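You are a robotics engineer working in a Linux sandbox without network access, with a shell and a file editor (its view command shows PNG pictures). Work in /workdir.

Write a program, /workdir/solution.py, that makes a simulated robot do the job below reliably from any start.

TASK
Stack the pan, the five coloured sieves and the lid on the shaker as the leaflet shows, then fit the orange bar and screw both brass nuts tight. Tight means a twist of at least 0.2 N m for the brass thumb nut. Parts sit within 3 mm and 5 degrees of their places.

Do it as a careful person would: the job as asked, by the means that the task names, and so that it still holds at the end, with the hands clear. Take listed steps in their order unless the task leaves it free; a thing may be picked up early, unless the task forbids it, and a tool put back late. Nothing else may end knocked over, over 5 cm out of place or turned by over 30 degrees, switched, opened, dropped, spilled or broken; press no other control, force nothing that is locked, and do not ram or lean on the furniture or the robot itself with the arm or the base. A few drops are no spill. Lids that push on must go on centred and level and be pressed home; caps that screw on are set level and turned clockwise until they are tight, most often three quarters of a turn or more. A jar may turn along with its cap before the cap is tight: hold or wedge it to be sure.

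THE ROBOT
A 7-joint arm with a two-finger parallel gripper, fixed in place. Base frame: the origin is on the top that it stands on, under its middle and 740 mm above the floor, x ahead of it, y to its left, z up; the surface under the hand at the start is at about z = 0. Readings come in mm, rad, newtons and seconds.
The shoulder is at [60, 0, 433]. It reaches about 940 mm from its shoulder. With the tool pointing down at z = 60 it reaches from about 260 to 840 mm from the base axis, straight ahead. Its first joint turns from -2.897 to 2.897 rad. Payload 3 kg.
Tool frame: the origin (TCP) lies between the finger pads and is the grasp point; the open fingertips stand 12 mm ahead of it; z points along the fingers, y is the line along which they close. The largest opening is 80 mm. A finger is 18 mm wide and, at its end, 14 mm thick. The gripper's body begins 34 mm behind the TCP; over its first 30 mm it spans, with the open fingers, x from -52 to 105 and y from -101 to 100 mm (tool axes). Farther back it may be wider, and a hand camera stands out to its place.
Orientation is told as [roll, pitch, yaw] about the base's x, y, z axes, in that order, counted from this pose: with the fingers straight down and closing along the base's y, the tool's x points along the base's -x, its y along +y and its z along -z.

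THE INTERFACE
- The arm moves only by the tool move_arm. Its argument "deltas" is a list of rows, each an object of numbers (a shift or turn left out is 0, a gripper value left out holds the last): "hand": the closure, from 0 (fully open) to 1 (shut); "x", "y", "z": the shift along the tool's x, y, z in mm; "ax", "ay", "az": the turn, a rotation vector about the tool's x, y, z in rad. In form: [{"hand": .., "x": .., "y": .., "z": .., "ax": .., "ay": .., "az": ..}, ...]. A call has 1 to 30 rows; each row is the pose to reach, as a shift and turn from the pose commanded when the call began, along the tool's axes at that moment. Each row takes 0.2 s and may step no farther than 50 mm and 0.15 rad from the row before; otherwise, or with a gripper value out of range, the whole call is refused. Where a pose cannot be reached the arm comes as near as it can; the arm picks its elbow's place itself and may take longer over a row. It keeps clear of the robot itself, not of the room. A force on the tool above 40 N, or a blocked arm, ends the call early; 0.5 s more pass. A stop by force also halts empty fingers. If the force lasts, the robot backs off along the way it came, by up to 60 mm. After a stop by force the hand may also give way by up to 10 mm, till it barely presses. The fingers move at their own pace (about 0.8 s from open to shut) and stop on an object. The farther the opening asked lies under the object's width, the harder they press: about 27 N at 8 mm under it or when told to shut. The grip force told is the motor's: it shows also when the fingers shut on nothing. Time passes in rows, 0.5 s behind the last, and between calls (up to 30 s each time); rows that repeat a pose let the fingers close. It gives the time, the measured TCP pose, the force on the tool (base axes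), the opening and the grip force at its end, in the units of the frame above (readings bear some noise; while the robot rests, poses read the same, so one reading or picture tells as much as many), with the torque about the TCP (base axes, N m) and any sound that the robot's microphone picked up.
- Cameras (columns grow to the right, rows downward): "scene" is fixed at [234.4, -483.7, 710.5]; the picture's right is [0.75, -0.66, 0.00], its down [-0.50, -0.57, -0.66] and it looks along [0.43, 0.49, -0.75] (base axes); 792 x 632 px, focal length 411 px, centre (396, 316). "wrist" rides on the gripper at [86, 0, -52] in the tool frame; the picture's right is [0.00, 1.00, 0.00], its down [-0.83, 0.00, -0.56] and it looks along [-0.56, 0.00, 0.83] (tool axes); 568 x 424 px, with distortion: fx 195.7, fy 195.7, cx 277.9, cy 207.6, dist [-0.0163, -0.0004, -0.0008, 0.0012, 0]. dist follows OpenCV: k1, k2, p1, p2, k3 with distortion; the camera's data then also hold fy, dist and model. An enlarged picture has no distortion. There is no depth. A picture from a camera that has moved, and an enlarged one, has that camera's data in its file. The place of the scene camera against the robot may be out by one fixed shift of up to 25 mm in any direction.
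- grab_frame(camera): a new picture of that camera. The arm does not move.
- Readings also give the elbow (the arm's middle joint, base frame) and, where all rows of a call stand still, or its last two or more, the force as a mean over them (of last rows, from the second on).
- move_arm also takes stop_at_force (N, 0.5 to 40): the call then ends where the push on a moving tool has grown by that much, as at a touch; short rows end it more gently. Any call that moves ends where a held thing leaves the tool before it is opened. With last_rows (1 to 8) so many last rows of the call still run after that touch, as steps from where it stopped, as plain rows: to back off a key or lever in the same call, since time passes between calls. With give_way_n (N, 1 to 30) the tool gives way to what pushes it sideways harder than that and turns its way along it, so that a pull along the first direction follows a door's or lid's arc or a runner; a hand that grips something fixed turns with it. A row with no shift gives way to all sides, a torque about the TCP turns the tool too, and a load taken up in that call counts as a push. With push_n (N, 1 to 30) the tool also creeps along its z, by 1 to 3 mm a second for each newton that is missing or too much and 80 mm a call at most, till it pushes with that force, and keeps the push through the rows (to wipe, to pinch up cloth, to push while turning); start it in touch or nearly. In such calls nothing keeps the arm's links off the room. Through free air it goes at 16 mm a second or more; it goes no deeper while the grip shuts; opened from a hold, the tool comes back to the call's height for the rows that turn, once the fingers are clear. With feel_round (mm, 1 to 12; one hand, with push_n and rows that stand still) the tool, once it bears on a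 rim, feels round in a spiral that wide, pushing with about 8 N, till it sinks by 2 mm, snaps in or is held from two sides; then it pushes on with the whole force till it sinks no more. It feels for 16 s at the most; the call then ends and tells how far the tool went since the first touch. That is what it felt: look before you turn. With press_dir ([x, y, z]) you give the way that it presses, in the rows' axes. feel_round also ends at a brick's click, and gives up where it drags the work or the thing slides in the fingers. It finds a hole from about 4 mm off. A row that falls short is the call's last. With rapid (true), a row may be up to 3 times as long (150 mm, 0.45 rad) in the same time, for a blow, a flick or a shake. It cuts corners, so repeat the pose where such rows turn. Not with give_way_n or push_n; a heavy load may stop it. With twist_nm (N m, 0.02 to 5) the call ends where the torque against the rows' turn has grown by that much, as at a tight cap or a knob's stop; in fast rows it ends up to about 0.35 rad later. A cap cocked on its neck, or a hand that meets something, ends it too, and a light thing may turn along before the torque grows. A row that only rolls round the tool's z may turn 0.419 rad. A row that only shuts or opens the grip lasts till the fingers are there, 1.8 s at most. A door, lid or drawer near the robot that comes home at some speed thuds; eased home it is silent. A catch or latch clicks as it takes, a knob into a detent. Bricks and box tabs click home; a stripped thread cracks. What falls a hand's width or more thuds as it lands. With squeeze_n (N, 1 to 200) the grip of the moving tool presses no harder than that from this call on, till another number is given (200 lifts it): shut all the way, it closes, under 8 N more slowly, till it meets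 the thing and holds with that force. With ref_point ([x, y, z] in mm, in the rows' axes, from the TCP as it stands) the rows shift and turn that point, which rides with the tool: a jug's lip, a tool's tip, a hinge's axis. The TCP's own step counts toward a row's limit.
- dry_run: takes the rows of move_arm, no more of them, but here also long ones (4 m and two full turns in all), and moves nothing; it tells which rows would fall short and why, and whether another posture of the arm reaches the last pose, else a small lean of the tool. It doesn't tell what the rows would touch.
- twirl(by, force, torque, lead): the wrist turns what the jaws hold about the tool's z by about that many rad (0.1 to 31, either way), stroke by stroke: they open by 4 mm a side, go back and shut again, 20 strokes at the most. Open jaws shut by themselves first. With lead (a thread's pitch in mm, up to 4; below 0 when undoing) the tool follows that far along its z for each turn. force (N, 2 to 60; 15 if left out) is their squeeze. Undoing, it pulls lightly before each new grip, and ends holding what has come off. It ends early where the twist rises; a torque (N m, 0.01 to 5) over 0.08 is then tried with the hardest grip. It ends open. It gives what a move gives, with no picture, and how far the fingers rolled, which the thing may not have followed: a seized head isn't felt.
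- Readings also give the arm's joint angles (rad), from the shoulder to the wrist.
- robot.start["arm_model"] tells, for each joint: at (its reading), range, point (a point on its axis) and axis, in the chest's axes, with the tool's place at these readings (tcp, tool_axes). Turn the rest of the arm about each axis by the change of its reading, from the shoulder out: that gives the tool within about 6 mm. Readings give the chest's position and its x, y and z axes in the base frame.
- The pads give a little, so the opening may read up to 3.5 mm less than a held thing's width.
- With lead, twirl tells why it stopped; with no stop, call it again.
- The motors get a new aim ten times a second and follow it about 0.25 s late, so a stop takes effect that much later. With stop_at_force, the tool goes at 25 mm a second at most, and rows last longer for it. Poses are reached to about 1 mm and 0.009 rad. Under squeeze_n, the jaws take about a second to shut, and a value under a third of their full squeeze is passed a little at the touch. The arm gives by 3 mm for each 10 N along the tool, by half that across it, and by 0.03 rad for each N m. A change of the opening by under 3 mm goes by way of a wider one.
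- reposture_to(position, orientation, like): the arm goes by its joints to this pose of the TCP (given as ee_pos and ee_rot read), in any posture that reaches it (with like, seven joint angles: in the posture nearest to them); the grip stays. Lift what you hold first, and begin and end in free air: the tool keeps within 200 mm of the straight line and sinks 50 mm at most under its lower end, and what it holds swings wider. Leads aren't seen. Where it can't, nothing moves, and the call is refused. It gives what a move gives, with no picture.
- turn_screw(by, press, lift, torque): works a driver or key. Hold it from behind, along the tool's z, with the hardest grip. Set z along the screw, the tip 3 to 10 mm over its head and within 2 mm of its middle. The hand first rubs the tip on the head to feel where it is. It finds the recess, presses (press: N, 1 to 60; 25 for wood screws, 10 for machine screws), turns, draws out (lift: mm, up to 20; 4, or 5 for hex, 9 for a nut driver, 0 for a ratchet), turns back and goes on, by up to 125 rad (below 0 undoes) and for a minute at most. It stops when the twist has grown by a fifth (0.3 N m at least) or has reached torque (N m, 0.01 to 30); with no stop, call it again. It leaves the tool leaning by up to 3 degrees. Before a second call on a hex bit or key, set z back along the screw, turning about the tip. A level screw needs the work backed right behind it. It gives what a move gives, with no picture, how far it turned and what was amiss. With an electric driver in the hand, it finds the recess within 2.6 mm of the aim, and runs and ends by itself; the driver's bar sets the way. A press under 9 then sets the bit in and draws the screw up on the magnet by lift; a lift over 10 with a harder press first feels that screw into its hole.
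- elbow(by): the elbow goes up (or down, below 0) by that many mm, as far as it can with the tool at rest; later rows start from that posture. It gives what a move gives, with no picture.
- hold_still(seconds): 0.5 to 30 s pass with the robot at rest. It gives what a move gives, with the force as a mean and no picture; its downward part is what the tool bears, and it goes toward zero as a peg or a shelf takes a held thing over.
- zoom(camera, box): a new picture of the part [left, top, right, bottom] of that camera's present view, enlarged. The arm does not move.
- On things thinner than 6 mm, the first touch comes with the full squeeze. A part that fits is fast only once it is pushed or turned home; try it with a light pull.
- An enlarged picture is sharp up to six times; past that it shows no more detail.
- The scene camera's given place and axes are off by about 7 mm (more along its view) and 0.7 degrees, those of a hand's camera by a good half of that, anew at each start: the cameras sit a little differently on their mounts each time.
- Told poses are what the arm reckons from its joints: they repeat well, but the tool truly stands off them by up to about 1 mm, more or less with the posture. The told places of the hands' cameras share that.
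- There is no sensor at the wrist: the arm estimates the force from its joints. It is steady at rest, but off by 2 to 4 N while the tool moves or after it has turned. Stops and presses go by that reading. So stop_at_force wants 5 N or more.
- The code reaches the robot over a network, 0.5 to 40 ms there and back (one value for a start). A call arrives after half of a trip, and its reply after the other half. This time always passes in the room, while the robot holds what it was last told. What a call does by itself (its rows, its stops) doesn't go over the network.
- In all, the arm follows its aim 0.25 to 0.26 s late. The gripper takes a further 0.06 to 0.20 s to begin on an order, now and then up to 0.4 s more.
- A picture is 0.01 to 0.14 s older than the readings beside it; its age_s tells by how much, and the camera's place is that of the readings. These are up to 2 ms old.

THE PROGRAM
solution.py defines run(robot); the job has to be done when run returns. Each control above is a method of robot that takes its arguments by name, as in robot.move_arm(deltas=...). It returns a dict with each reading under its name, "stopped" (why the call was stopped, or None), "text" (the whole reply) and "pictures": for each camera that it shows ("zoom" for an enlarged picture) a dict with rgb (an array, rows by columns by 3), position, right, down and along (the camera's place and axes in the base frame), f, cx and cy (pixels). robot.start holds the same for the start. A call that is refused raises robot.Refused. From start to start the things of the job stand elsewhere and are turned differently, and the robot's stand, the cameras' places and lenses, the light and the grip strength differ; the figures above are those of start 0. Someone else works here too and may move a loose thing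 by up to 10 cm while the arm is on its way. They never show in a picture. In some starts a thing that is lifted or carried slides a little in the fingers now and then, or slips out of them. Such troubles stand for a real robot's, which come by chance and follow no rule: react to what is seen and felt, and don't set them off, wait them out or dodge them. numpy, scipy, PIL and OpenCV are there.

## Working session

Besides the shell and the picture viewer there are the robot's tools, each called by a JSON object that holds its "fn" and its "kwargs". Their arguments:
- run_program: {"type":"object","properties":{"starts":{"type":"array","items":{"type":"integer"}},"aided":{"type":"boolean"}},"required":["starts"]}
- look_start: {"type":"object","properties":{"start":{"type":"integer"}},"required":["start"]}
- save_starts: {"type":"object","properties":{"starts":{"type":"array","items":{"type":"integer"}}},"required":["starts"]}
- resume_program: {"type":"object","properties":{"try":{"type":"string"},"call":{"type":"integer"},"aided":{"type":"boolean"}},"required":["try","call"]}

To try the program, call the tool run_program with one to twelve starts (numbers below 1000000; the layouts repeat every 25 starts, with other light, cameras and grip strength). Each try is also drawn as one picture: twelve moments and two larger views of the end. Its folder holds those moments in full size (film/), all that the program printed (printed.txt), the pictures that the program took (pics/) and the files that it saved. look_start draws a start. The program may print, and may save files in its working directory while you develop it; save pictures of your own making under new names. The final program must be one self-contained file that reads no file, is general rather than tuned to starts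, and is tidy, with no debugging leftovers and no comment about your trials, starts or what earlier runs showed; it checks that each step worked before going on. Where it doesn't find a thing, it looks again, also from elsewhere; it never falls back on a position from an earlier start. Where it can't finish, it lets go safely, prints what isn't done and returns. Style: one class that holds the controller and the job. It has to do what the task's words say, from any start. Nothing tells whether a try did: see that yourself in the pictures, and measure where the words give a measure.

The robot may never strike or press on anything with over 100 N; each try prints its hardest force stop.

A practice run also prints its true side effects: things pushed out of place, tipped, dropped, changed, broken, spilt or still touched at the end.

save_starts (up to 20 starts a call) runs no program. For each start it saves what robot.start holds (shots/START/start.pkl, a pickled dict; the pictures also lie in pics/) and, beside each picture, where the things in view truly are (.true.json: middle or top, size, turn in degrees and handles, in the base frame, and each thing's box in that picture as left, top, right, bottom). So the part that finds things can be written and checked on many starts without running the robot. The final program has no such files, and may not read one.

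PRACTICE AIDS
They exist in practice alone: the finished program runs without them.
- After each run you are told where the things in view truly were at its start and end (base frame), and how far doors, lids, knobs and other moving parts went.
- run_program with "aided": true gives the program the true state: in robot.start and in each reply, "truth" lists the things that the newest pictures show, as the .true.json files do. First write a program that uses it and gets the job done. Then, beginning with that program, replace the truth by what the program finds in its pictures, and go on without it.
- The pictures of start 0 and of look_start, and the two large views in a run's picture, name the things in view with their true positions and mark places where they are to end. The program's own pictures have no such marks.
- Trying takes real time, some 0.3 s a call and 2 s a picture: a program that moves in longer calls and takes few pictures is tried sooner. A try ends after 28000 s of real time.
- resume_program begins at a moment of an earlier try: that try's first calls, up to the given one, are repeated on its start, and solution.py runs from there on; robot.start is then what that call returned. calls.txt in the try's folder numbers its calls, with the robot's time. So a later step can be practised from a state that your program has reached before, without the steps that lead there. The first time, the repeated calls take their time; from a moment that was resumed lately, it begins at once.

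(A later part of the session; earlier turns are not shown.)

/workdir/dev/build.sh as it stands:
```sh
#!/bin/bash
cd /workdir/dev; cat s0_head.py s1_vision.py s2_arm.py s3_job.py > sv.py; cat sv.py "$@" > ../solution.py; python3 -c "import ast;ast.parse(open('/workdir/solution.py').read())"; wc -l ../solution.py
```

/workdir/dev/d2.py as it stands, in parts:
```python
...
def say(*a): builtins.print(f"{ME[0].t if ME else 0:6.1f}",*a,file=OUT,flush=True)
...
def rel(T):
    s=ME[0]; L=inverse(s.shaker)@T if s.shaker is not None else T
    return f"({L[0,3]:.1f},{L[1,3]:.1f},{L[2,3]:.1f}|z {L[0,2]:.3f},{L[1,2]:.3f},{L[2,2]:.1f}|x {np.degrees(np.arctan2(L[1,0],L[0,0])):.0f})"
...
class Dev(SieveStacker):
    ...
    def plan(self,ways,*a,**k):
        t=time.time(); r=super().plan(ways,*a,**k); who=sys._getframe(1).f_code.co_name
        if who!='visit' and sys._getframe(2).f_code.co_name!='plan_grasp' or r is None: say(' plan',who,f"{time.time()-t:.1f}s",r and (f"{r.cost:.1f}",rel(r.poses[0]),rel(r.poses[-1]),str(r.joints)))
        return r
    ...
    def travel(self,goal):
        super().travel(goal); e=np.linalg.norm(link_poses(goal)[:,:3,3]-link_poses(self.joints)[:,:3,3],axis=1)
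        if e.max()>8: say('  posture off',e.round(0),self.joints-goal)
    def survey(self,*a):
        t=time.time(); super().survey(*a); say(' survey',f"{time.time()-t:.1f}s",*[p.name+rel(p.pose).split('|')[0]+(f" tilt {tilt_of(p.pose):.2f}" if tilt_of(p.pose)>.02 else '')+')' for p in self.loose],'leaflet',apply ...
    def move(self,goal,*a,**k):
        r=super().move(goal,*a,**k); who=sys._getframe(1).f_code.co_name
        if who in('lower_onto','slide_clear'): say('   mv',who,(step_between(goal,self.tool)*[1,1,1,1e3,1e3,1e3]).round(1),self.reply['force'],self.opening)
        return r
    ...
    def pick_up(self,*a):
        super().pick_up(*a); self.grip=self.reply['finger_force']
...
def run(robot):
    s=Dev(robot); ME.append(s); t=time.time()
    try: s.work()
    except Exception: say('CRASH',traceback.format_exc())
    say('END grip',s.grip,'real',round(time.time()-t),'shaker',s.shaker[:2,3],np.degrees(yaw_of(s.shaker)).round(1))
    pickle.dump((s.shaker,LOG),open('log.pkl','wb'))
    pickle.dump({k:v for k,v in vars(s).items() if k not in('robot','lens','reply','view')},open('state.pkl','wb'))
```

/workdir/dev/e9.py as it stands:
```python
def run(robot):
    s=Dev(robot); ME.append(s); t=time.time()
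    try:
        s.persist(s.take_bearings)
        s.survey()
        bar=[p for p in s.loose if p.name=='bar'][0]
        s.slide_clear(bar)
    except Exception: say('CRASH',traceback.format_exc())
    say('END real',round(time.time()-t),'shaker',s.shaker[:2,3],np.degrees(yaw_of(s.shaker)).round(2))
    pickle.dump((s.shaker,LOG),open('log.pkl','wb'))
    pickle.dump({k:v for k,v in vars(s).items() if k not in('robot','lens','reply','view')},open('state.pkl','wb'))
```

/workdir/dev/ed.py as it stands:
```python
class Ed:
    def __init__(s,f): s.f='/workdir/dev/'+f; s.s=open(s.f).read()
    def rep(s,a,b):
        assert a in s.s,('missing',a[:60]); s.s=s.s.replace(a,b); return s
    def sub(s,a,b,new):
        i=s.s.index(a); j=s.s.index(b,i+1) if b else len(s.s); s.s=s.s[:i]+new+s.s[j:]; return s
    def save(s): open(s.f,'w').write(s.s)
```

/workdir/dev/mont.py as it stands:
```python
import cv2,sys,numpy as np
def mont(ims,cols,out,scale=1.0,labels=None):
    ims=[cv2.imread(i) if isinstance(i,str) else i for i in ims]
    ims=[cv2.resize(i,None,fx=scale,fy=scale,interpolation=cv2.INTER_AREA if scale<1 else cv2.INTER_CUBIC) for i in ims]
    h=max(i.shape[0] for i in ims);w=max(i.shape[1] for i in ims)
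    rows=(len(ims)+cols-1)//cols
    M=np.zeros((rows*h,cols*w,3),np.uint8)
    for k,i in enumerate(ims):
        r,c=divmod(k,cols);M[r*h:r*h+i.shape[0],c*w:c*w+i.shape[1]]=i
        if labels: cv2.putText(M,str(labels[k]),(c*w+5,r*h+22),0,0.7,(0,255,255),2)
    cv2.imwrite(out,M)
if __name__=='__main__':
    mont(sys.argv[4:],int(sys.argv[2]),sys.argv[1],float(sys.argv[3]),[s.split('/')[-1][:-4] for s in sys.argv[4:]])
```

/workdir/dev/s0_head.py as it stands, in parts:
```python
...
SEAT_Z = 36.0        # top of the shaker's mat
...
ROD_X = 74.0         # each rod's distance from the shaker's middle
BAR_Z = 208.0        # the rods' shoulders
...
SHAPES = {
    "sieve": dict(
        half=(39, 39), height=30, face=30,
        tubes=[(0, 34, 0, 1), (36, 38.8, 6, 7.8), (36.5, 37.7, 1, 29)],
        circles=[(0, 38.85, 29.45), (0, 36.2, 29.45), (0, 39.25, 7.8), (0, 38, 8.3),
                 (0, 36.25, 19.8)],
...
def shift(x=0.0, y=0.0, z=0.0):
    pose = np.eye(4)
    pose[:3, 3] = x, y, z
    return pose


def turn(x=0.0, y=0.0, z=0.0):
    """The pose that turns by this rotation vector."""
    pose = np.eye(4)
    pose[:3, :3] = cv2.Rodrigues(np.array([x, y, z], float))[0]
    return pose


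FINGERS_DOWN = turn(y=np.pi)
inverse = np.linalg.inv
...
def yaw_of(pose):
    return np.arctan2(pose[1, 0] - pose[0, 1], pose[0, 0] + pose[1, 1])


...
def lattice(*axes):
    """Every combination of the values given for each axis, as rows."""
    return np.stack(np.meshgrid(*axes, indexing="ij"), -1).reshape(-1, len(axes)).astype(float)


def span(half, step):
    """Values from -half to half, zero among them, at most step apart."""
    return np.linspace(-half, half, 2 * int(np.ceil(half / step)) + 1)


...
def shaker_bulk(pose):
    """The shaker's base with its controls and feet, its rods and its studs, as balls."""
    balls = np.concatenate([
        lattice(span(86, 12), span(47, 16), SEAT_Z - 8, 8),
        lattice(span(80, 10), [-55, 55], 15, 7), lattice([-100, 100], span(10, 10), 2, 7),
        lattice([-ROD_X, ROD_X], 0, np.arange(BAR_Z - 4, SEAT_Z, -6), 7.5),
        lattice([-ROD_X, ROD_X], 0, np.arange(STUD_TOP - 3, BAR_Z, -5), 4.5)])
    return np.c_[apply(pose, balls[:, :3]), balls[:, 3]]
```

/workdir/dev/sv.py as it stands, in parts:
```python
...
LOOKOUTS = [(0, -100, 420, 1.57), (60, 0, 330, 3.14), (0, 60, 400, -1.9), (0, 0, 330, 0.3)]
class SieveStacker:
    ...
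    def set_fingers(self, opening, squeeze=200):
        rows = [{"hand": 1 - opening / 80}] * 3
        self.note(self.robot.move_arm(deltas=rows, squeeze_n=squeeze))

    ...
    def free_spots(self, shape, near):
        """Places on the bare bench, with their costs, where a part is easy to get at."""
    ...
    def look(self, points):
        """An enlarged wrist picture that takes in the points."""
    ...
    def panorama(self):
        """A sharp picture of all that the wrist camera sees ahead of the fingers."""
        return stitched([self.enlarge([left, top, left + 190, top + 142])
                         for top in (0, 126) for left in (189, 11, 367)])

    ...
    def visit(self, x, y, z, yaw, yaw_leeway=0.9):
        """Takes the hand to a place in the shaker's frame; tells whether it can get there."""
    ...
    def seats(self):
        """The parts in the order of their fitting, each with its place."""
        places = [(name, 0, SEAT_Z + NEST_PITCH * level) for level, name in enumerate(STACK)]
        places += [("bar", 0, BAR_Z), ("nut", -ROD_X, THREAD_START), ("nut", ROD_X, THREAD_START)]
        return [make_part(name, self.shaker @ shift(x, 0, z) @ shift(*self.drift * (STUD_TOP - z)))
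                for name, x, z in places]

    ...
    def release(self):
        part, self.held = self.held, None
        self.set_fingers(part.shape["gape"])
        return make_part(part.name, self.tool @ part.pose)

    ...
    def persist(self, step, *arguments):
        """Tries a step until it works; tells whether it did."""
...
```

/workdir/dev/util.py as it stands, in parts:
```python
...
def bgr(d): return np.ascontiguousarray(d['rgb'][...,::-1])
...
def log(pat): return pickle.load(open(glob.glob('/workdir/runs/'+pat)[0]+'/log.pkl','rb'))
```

View /workdir/dev/a.png

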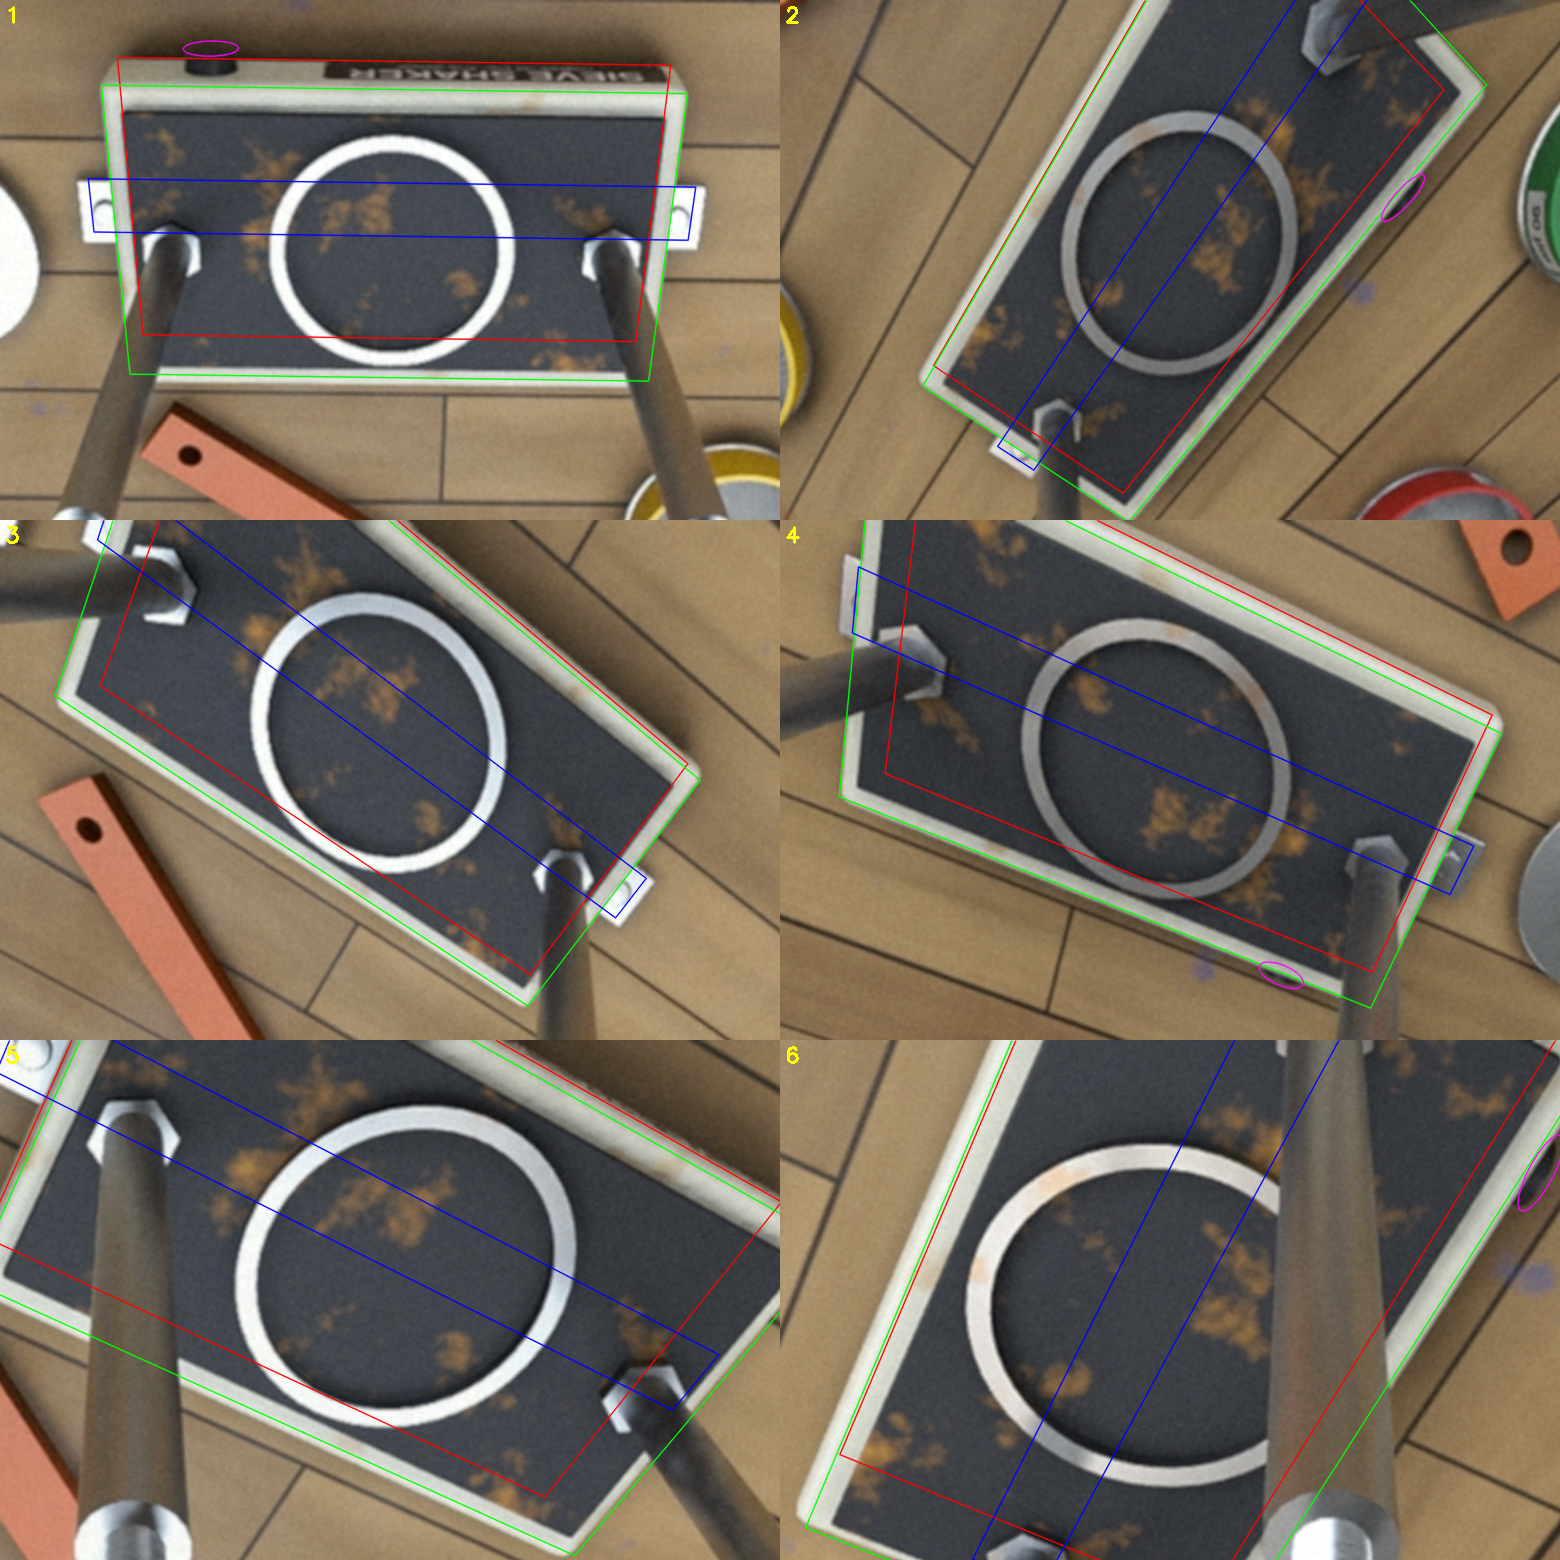

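```bash
cd /workdir/dev && python3 - <<'EOF'
from ed import Ed
Ed('s0_head.py').sub('''        lattice(span(86, 12)''','''        lattice([-ROD_X, ROD_X], 0, np.arange(BAR_Z''','''        lattice(span(87, 10), span(45, 15), SEAT_Z - 8, 8), [(60, -52, 17, 9), (-60, 52, 17, 9)],
        lattice([-104, 104], span(6, 6), 0, 7),
''').rep("with its controls and feet","with its knob (either way round) and feet").save()
EOF
cat > e10.py <<'EOF'
def run(robot):
    s=Dev(robot); ME.append(s); t=time.time()
    rng=np.random.default_rng(int(abs(s.tool[0,3])*10))
    def go(T):
        w=s.plan([(0,[T(y)]) for y in span(3,.5)],s.opening)
        if w: s.travel(w.joints)
        return w
    try:
        s.persist(s.take_bearings); s.survey()
        get=lambda n:[p for p in s.loose if p.name==n][0]
        seat={p.name:p.pose for p in s.seats()}
        for name,where in (('nut',None),('nut',None),('green','bar'),('red','yellow'),('lid','shaker')):
          try:
            s.pick_up(get(name),seat[name])
            if name=='nut':
                spot=s.free_spots(SHAPES['sieve'],s.shaker@shift(rng.uniform(0,200),-100))[0][1]; lean=rng.choice([0,0.5,1.0])
                go(lambda y:shift(z=260)@spot@turn(z=y)@FINGERS_DOWN@turn(y=lean)); say('drop nut lean',lean,rel(s.tool))
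            else:
                a=rng.uniform(0,6.3); r=rng.uniform(25,55)
                P=s.shaker@shift(0,-62,45) if where=='shaker' else get(where).pose@shift(r*np.cos(a),r*np.sin(a)*(.6 if where=='bar' else 1),70)
                go(lambda y:P@turn(z=y)@inverse(s.held.pose))
            s.release(); s.move(shift(z=30)@s.tool)
          except Exception as e: say('fail',name,e); s.held=None; s.set_fingers(40); s.move(shift(z=50)@s.tool)
        s.set_fingers(37)
        for lk in LOOKOUTS[:2]:
            s.visit(*lk); s.panorama()
            tr=robot.grab_frame(camera='scene')['truth']
            things=[x for x in tr if any(k in x['name'] for k in('thumb','green s','red s','lid'))]
            for x in things:
                s.look(np.array(x['middle'])+lattice([-1,1],[-1,1],0)*(25 if 'nut' in x['name'] else 60)); LOG[-1].update(kind='far',truth=x)
        for x in things:
            say(x)
            try:
              if go(lambda y:shift(*x['middle'])@shift(z=70)@turn(z=y)@FINGERS_DOWN):
                s.look(np.array(x['middle'])+lattice([-1,1],[-1,1],0)*(25 if 'nut' in x['name'] else 55)); LOG[-1].update(kind='near',truth=x)
            except Exception as e: say('fail',e)
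    except Exception: say('CRASH',traceback.format_exc())
    say('END real',round(time.time()-t),'shaker',s.shaker[:2,3],np.degrees(yaw_of(s.shaker)).round(2))
    pickle.dump((s.shaker,LOG),open('log.pkl','wb'))
    pickle.dump({k:v for k,v in vars(s).items() if k not in('robot','lens','reply','view')},open('state.pkl','wb'))
EOF
./build.sh d2.py e10.py; head -c 700 ../shots/5/pics/000_scene.true.json
```

```text
1475 ../solution.py
{"time_s": 0.0, "things": [{"name": "sieve pan", "centre": [750.0, 258.0, 15.0], "size": [78.0, 78.0, 30.0], "yaw": 9.0, "tilt": 0, "foot_top_z": [0.0, 30.0], "box": [111, 429, 177, 486]}, {"name": "blue sieve", "centre": [233.0, 109.0, 15.0], "size": [78.0, 78.0, 30.0], "yaw": -36.0, "tilt": 0, "foot_top_z": [0.0, 30.0], "box": [450, 353, 495, 394]}, {"name": "green sieve", "centre": [576.0, 79.0, 15.0], "size": [78.0, 78.0, 30.0], "yaw": 68.0, "tilt": 0, "foot_top_z": [0.0, 30.0], "box": [262, 347, 307, 387]}, {"name": "yellow sieve", "centre": [324.0, 335.0, 15.0], "size": [78.0, 78.0, 30.0], "yaw": 124.0, "tilt": 0, "foot_top_z": [0.0, 30.0], "box": [411, 464, 470, 528]}, {"name": "red s
```

```bash
cd /workdir/dev && sed -i "s/x\['middle'\]/x['centre']/g; s/tr=robot.grab_frame(camera='scene')\['truth'\]/tr=robot.grab_frame(camera='wrist')['truth']; tr=tr['things'] if isinstance(tr,dict) else tr/" e10.py && ./build.sh d2.py e10.py
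```

```text
1475 ../solution.py
```

{"fn": "run_program", "kwargs": {"starts": [5,14,15,8,17,6], "aided": true}}

```text
start 5: the program ran to its end; ended at 157 s after 126 calls; force stops 0; side effects: none; picture: runs/029_start5/film.png
truly, at the start (base frame, mm): sieve pan middle [750.0, 258.0, 15.0], turned 9.0 degrees; blue sieve middle [233.0, 109.0, 15.0], turned -36.0 degrees; green sieve middle [576.0, 79.0, 15.0], turned 68.0 degrees; yellow sieve middle [324.0, 335.0, 15.0], turned 124.0 degrees; red sieve middle [432.0, 17.0, 15.0], turned -89.0 degrees; black sieve middle [203.0, 266.0, 15.0], turned -89.0 degrees; sieve lid middle [627.0, 220.0, 14.0], turned 17.0 degrees; clamp bar middle [478.0, 345.0, 6.0], turned -36.0 degrees; brass thumb nut middle [766.0, 23.0, 7.0], turned 129.0 degrees; brass thumb nut middle [723.0, 373.0, 7.0], turned -150.0 degrees; sieve leaflet middle [478.0, 526.0, 133.0], turned 1.0 degrees
truly, at the end (base frame, mm): sieve pan middle [750.0, 258.0, 15.0], turned 9.0 degrees; blue sieve middle [233.0, 109.0, 15.0], turned -36.0 degrees; green sieve middle [515.0, 359.0, 22.0], turned 45.0 degrees; yellow sieve middle [324.0, 336.0, 15.0], turned 124.0 degrees; red sieve middle [365.0, 387.0, 31.0], turned -39.0 degrees; black sieve middle [203.0, 266.0, 15.0], turned -89.0 degrees; sieve lid middle [614.0, 301.0, 14.0], turned 16.0 degrees; clamp bar middle [478.0, 345.0, 6.0], turned -36.0 degrees; brass thumb nut middle [625.0, 96.0, 7.0], turned -39.0 degrees; brass thumb nut middle [462.0, -25.0, 14.0], turned -39.0 degrees; bearing bar middle [827.0, 215.0, 15.0], turned 0.0 degrees

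start 14: the program ran to its end; ended at 165 s after 118 calls; force stops 0; side effects: none; picture: runs/029_start14/film.png
truly, at the start (base frame, mm): sieve pan middle [326.0, -735.0, 15.0], turned 62.0 degrees; blue sieve middle [12.0, -177.0, 15.0], turned -117.0 degrees; green sieve middle [24.0, -604.0, 15.0], turned -15.0 degrees; yellow sieve middle [216.0, -275.0, 15.0], turned 150.0 degrees; red sieve middle [58.0, -287.0, 15.0], turned -68.0 degrees; black sieve middle [-65.0, -414.0, 15.0], turned 16.0 degrees; sieve lid middle [235.0, -625.0, 14.0], turned -90.0 degrees; clamp bar middle [239.0, -448.0, 6.0], turned -66.0 degrees; brass thumb nut middle [107.0, -645.0, 7.0], turned -167.0 degrees; brass thumb nut middle [-26.0, -791.0, 7.0], turned -84.0 degrees
truly, at the end (base frame, mm):

start 15: the program ran to its end; ended at 172 s after 129 calls; force stops 0; side effects: sv nut0 on the floor; picture: runs/029_start15/film.png
truly, at the start (base frame, mm): sieve pan middle [757.0, 303.0, 15.0], turned 97.0 degrees; blue sieve middle [277.0, 146.0, 15.0], turned 130.0 degrees; green sieve middle [585.0, 9.0, 15.0], turned 108.0 degrees; yellow sieve middle [318.0, 293.0, 15.0], turned 26.0 degrees; red sieve middle [455.0, 68.0, 15.0], turned -117.0 degrees; black sieve middle [141.0, 243.0, 15.0], turned 10.0 degrees; sieve lid middle [712.0, 104.0, 14.0], turned -72.0 degrees; clamp bar middle [496.0, 344.0, 6.0], turned -20.0 degrees; brass thumb nut middle [667.0, 308.0, 7.0], turned -94.0 degrees; brass thumb nut middle [688.0, 381.0, 7.0], turned 16.0 degrees; sieve leaflet middle [387.0, 533.0, 133.0], turned -4.0 degrees
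truly, at the end (base frame, mm): sieve pan middle [757.0, 303.0, 15.0], turned 97.0 degrees; blue sieve middle [277.0, 146.0, 15.0], turned 130.0 degrees; green sieve middle [485.0, 317.0, 23.0], turned 98.0 degrees; yellow sieve middle [318.0, 293.0, 15.0], turned 26.0 degrees; red sieve middle [316.0, 224.0, 30.0], turned -108.0 degrees; black sieve middle [141.0, 243.0, 15.0], turned 10.0 degrees; sieve lid middle [667.0, 59.0, 14.0], turned -69.0 degrees; clamp bar middle [496.0, 344.0, 6.0], turned -20.0 degrees; brass thumb nut middle [537.0, -359.0, -733.0], turned 125.0 degrees; brass thumb nut middle [600.0, -65.0, 7.0], turned -109.0 degrees; bearing bar middle [827.0, 215.0, 15.0], turned 0.0 degrees; bearing bar middle [875.0, 215.0, 15.0], turned 0.0 degrees; drip pan middle [965.0, 185.0, 9.0], turned 0.0 degrees

start 8: the program ran to its end; ended at 170 s after 132 calls; force stops 0; side effects: sv nut0 on the floor; picture: runs/029_start8/film.png
truly, at the start (base frame, mm): sieve pan middle [728.0, -313.0, 15.0], turned 137.0 degrees; blue sieve middle [218.0, -33.0, 15.0], turned -68.0 degrees; green sieve middle [609.0, -380.0, 15.0], turned -60.0 degrees; yellow sieve middle [410.0, 13.0, 15.0], turned -18.0 degrees; red sieve middle [294.0, -222.0, 15.0], turned 51.0 degrees; black sieve middle [295.0, 107.0, 15.0], turned 114.0 degrees; sieve lid middle [613.0, -229.0, 14.0], turned -46.0 degrees; clamp bar middle [420.0, -351.0, 6.0], turned 140.0 degrees; brass thumb nut middle [688.0, -120.0, 7.0], turned -56.0 degrees; brass thumb nut middle [581.0, -295.0, 7.0], turned 137.0 degrees
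truly, at the end (base frame, mm): sieve pan middle [728.0, -313.0, 15.0], turned 137.0 degrees; blue sieve middle [218.0, -33.0, 15.0], turned -68.0 degrees; green sieve middle [401.0, -305.0, 24.0], turned -53.0 degrees; yellow sieve middle [410.0, 13.0, 15.0], turned -18.0 degrees; red sieve middle [479.0, 16.0, 30.0], turned 81.0 degrees; black sieve middle [295.0, 107.0, 15.0], turned 114.0 degrees; sieve lid middle [416.0, -239.0, 31.0], turned 32.0 degrees; clamp bar middle [420.0, -351.0, 6.0], turned 140.0 degrees; brass thumb nut middle [633.0, -40.0, 7.0], turned -168.0 degrees; sieve leaflet middle [731.0, 22.0, 133.0], turned -45.0 degrees; black thumb nut middle [880.0, -343.0, 7.0], turned -45.0 degrees; black thumb nut middle [838.0, -385.0, 7.0], turned -45.0 degrees; bearing bar middle [737.0, -433.0, 15.0], turned -45.0 degrees

start 17: the program ran to its end; ended at 159 s after 123 calls; force stops 0; side effects: none; picture: runs/029_start17/film.png
truly, at the start (base frame, mm): sieve pan middle [860.0, -271.0, 15.0], turned -44.0 degrees; blue sieve middle [244.0, -29.0, 15.0], turned -47.0 degrees; green sieve middle [547.0, -415.0, 15.0], turned 120.0 degrees; yellow sieve middle [379.0, -274.0, 15.0], turned -126.0 degrees; red sieve middle [424.0, -39.0, 15.0], turned -73.0 degrees; black sieve middle [346.0, 104.0, 15.0], turned -132.0 degrees; sieve lid middle [687.0, -306.0, 14.0], turned -87.0 degrees; clamp bar middle [315.0, -175.0, 6.0], turned -130.0 degrees; brass thumb nut middle [486.0, -356.0, 7.0], turned 15.0 degrees; brass thumb nut middle [770.0, -380.0, 7.0], turned -60.0 degrees; sieve leaflet middle [741.0, 31.0, 133.0], turned -40.0 degrees; yellow t-shirt middle [277.0, 234.0, 35.0], its own corners (two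 of the hem, then the upper outer ends) [[337.0, 288.0, 2.0], [296.0, 221.0, 1.0], [195.0, 292.0, 1.0], [371.0, 225.0, 3.0]], the middle of its top edge [174.0, 206.0, 2.0], 17% lying open
truly, at the end (base frame, mm): sieve pan middle [860.0, -271.0, 15.0], turned -44.0 degrees; blue sieve middle [244.0, -29.0, 15.0], turned -47.0 degrees; green sieve middle [533.0, -500.0, 15.0], turned 117.0 degrees; yellow sieve middle [379.0, -274.0, 15.0], turned -126.0 degrees; red sieve middle [326.0, -327.0, 29.0], turned -166.0 degrees; black sieve middle [346.0, 104.0, 15.0], turned -132.0 degrees; sieve lid middle [449.0, -272.0, 31.0], turned 53.0 degrees; clamp bar middle [315.0, -175.0, 6.0], turned -130.0 degrees; brass thumb nut middle [370.0, -327.0, 7.0], turned -129.0 degrees; brass thumb nut middle [420.0, -422.0, 7.0], turned -177.0 degrees; bearing bar middle [772.0, -468.0, 15.0], turned -45.0 degrees; bearing bar middle [806.0, -502.0, 15.0], turned -45.0 degrees

start 6: the program ran to its end; ended at 167 s after 132 calls; force stops 0; side effects: none; picture: runs/029_start6/film.png
truly, at the start (base frame, mm): sieve pan middle [284.0, -763.0, 15.0], turned -78.0 degrees; blue sieve middle [16.0, -456.0, 15.0], turned -30.0 degrees; green sieve middle [-7.0, -658.0, 15.0], turned -68.0 degrees; yellow sieve middle [296.0, -292.0, 15.0], turned 86.0 degrees; red sieve middle [27.0, -311.0, 15.0], turned 134.0 degrees; black sieve middle [187.0, -273.0, 15.0], turned -85.0 degrees; sieve lid middle [260.0, -628.0, 14.0], turned -54.0 degrees; clamp bar middle [293.0, -461.0, 6.0], turned -70.0 degrees; brass thumb nut middle [78.0, -783.0, 7.0], turned 125.0 degrees; brass thumb nut middle [161.0, -616.0, 7.0], turned -43.0 degrees;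 sieve leaflet middle [482.0, -426.0, 133.0], turned -90.0 degrees
truly, at the end (base frame, mm): sieve pan middle [284.0, -763.0, 15.0], turned -78.0 degrees; blue sieve middle [14.0, -455.0, 15.0], turned -31.0 degrees; green sieve middle [258.0, -481.0, 22.0], turned 8.0 degrees; yellow sieve middle [296.0, -291.0, 15.0], turned 86.0 degrees; red sieve middle [309.0, -353.0, 31.0], turned 137.0 degrees; black sieve middle [187.0, -273.0, 15.0], turned -85.0 degrees; sieve lid middle [84.0, -458.0, 42.0], turned -59.0 degrees; clamp bar middle [293.0, -460.0, 6.0], turned -70.0 degrees; brass thumb nut middle [135.0, -680.0, 7.0], turned -56.0 degrees; bearing bar middle [165.0, -827.0, 15.0], turned -90.0 degrees; bearing bar middle [165.0, -875.0, 15.0], turned -90.0 degrees; black thumb nut middle [270.0, -865.0, 7.0], turned -90.0 degrees; black thumb nut middle [330.0, -865.0, 7.0], turned -90.0 degrees; drip pan middle [135.0, -965.0, 9.0], turned -90.0 degrees; paint chute middle [225.0, -970.0, 9.0], turned -90.0 degrees; paste hopper middle [335.0, -970.0, 16.0], turned -90.0 degrees
```

```bash
cd /workdir/dev && grep -h "drop nut\|fail\|CRASH\|centre\|END" ../runs/029*/out.txt | sed "s/'size.*'tilt/tilt/; s/, 'foot.*//; s/{'name': //" | cut -c1-110; cat > t20.py <<'EOF'
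from sv import *
from util import *
ims=[];lab=[]
for st in '5 14 15 8 17 6'.split():
    S,L=log('029_start'+st)
    for i,d in enumerate(L):
        if d.get('kind')=='near' and (d['truth']['tilt']>3 or 'brass' in d['truth']['name']): ims.append(bgr(d)); lab.append(f"{st}/{i} {d['truth']['tilt']}")
mont(ims,6,'a.png',.45,lab)
EOF
python3 t20.py
```

```text
  63.6 drop nut lean 0.0 (80.0,-200.2,259.9|z 0.001,-0.003,-1.0|x -32)
  82.0 drop nut lean 1.0 (80.0,-199.9,259.8|z -0.767,0.343,-0.5|x 156)
 163.8 END real 225 shaker [ 104.29 -459.72] -90.16
  56.5 drop nut lean 1.0 (260.4,-260.2,260.4|z -0.453,-0.708,-0.5|x -123)
  72.7 drop nut lean 0.5 (260.1,-260.8,259.3|z -0.482,-0.003,-0.9|x -180)
 134.4 fail lid the lid isn't where it was seen
 147.7 'green sieve', 'centre': [485.0, 317.0, 23.0], tilt': 14
 151.8 'red sieve', 'centre': [316.0, 224.0, 30.0], tilt': 30
 156.0 'sieve lid', 'centre': [667.0, 59.0, 14.0], tilt': 0
 169.5 'brass thumb nut', 'centre': [537.0, -359.0, -733.0], tilt': 180
 169.5 'brass thumb nut', 'centre': [600.0, -65.0, 7.0], tilt': 180
 171.7 END real 235 shaker [460.03 204.52] -0.09
  56.0 drop nut lean 0.5 (60.1,-200.1,260.9|z -0.468,0.099,-0.9|x 168)
  71.3 drop nut lean 1.0 (59.8,-200.7,260.0|z -0.822,0.180,-0.5|x 168)
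  78.6 fail green the green isn't where it was seen
 143.7 'green sieve', 'centre': [533.0, -500.0, 15.0], tilt': 0
 147.4 'red sieve', 'centre': [326.0, -327.0, 29.0], tilt': 26
 150.2 'sieve lid', 'centre': [449.0, -272.0, 31.0], tilt': 36
 153.0 'brass thumb nut', 'centre': [370.0, -327.0, 7.0], tilt': 0
 156.7 'brass thumb nut', 'centre': [420.0, -422.0, 7.0], tilt': 180
 159.2 END real 220 shaker [ 505.42 -215.07] -44.87
  58.2 drop nut lean 0.5 (199.9,-240.0,259.7|z -0.482,-0.001,-0.9|x -180)
  73.5 drop nut lean 1.0 (219.6,-239.9,260.3|z -0.456,0.707,-0.5|x 123)
 124.1 fail lid the lid isn't where it was seen
 136.2 'green sieve', 'centre': [515.0, 359.0, 22.0], tilt': 13
 140.8 'red sieve', 'centre': [365.0, 387.0, 31.0], tilt': 32
 145.1 'sieve lid', 'centre': [614.0, 301.0, 14.0], tilt': 0
 150.0 'brass thumb nut', 'centre': [625.0, 96.0, 7.0], tilt': 180
 155.0 'brass thumb nut', 'centre': [462.0, -25.0, 14.0], tilt': 90
 157.2 END real 219 shaker [460.16 204.9 ] 0.01
  57.0 drop nut lean 0.5 (220.3,-19.5,260.3|z -0.403,-0.261,-0.9|x -147)
  71.3 drop nut lean 0.5 (100.0,-120.1,260.3|z -0.477,-0.035,-0.9|x -176)
 145.5 'green sieve', 'centre': [258.0, -481.0, 22.0], tilt': 12
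 149.3 'red sieve', 'centre': [309.0, -353.0, 31.0], tilt': 33
 152.1 'sieve lid', 'centre': [84.0, -458.0, 42.0], tilt': 29
 159.8 'brass thumb nut', 'centre': [86.0, -470.0, 13.0], tilt': 90
 161.8 'brass thumb nut', 'centre': [135.0, -680.0, 7.0], tilt': 0
 166.8 END real 231 shaker [ 155.55 -460.49] -89.91
  54.9 drop nut lean 0.5 (240.0,-259.2,259.5|z -0.467,0.103,-0.9|x 168)
  73.5 drop nut lean 0.0 (-0.7,139.7,260.1|z 0.000,0.000,-1.0|x -106)
 144.1 'green sieve', 'centre': [401.0, -305.0, 24.0], tilt': 17
 148.1 'red sieve', 'centre': [479.0, 16.0, 30.0], tilt': 30
 153.9 'sieve lid', 'centre': [416.0, -239.0, 31.0], tilt': 36
 160.8 'brass thumb nut', 'centre': [893.0, -60.0, -726.0], tilt': 90
 160.8 'brass thumb nut', 'centre': [633.0, -40.0, 7.0], tilt': 0
 169.6 END real 237 shaker [ 469.65 -180.58] -45.09
```

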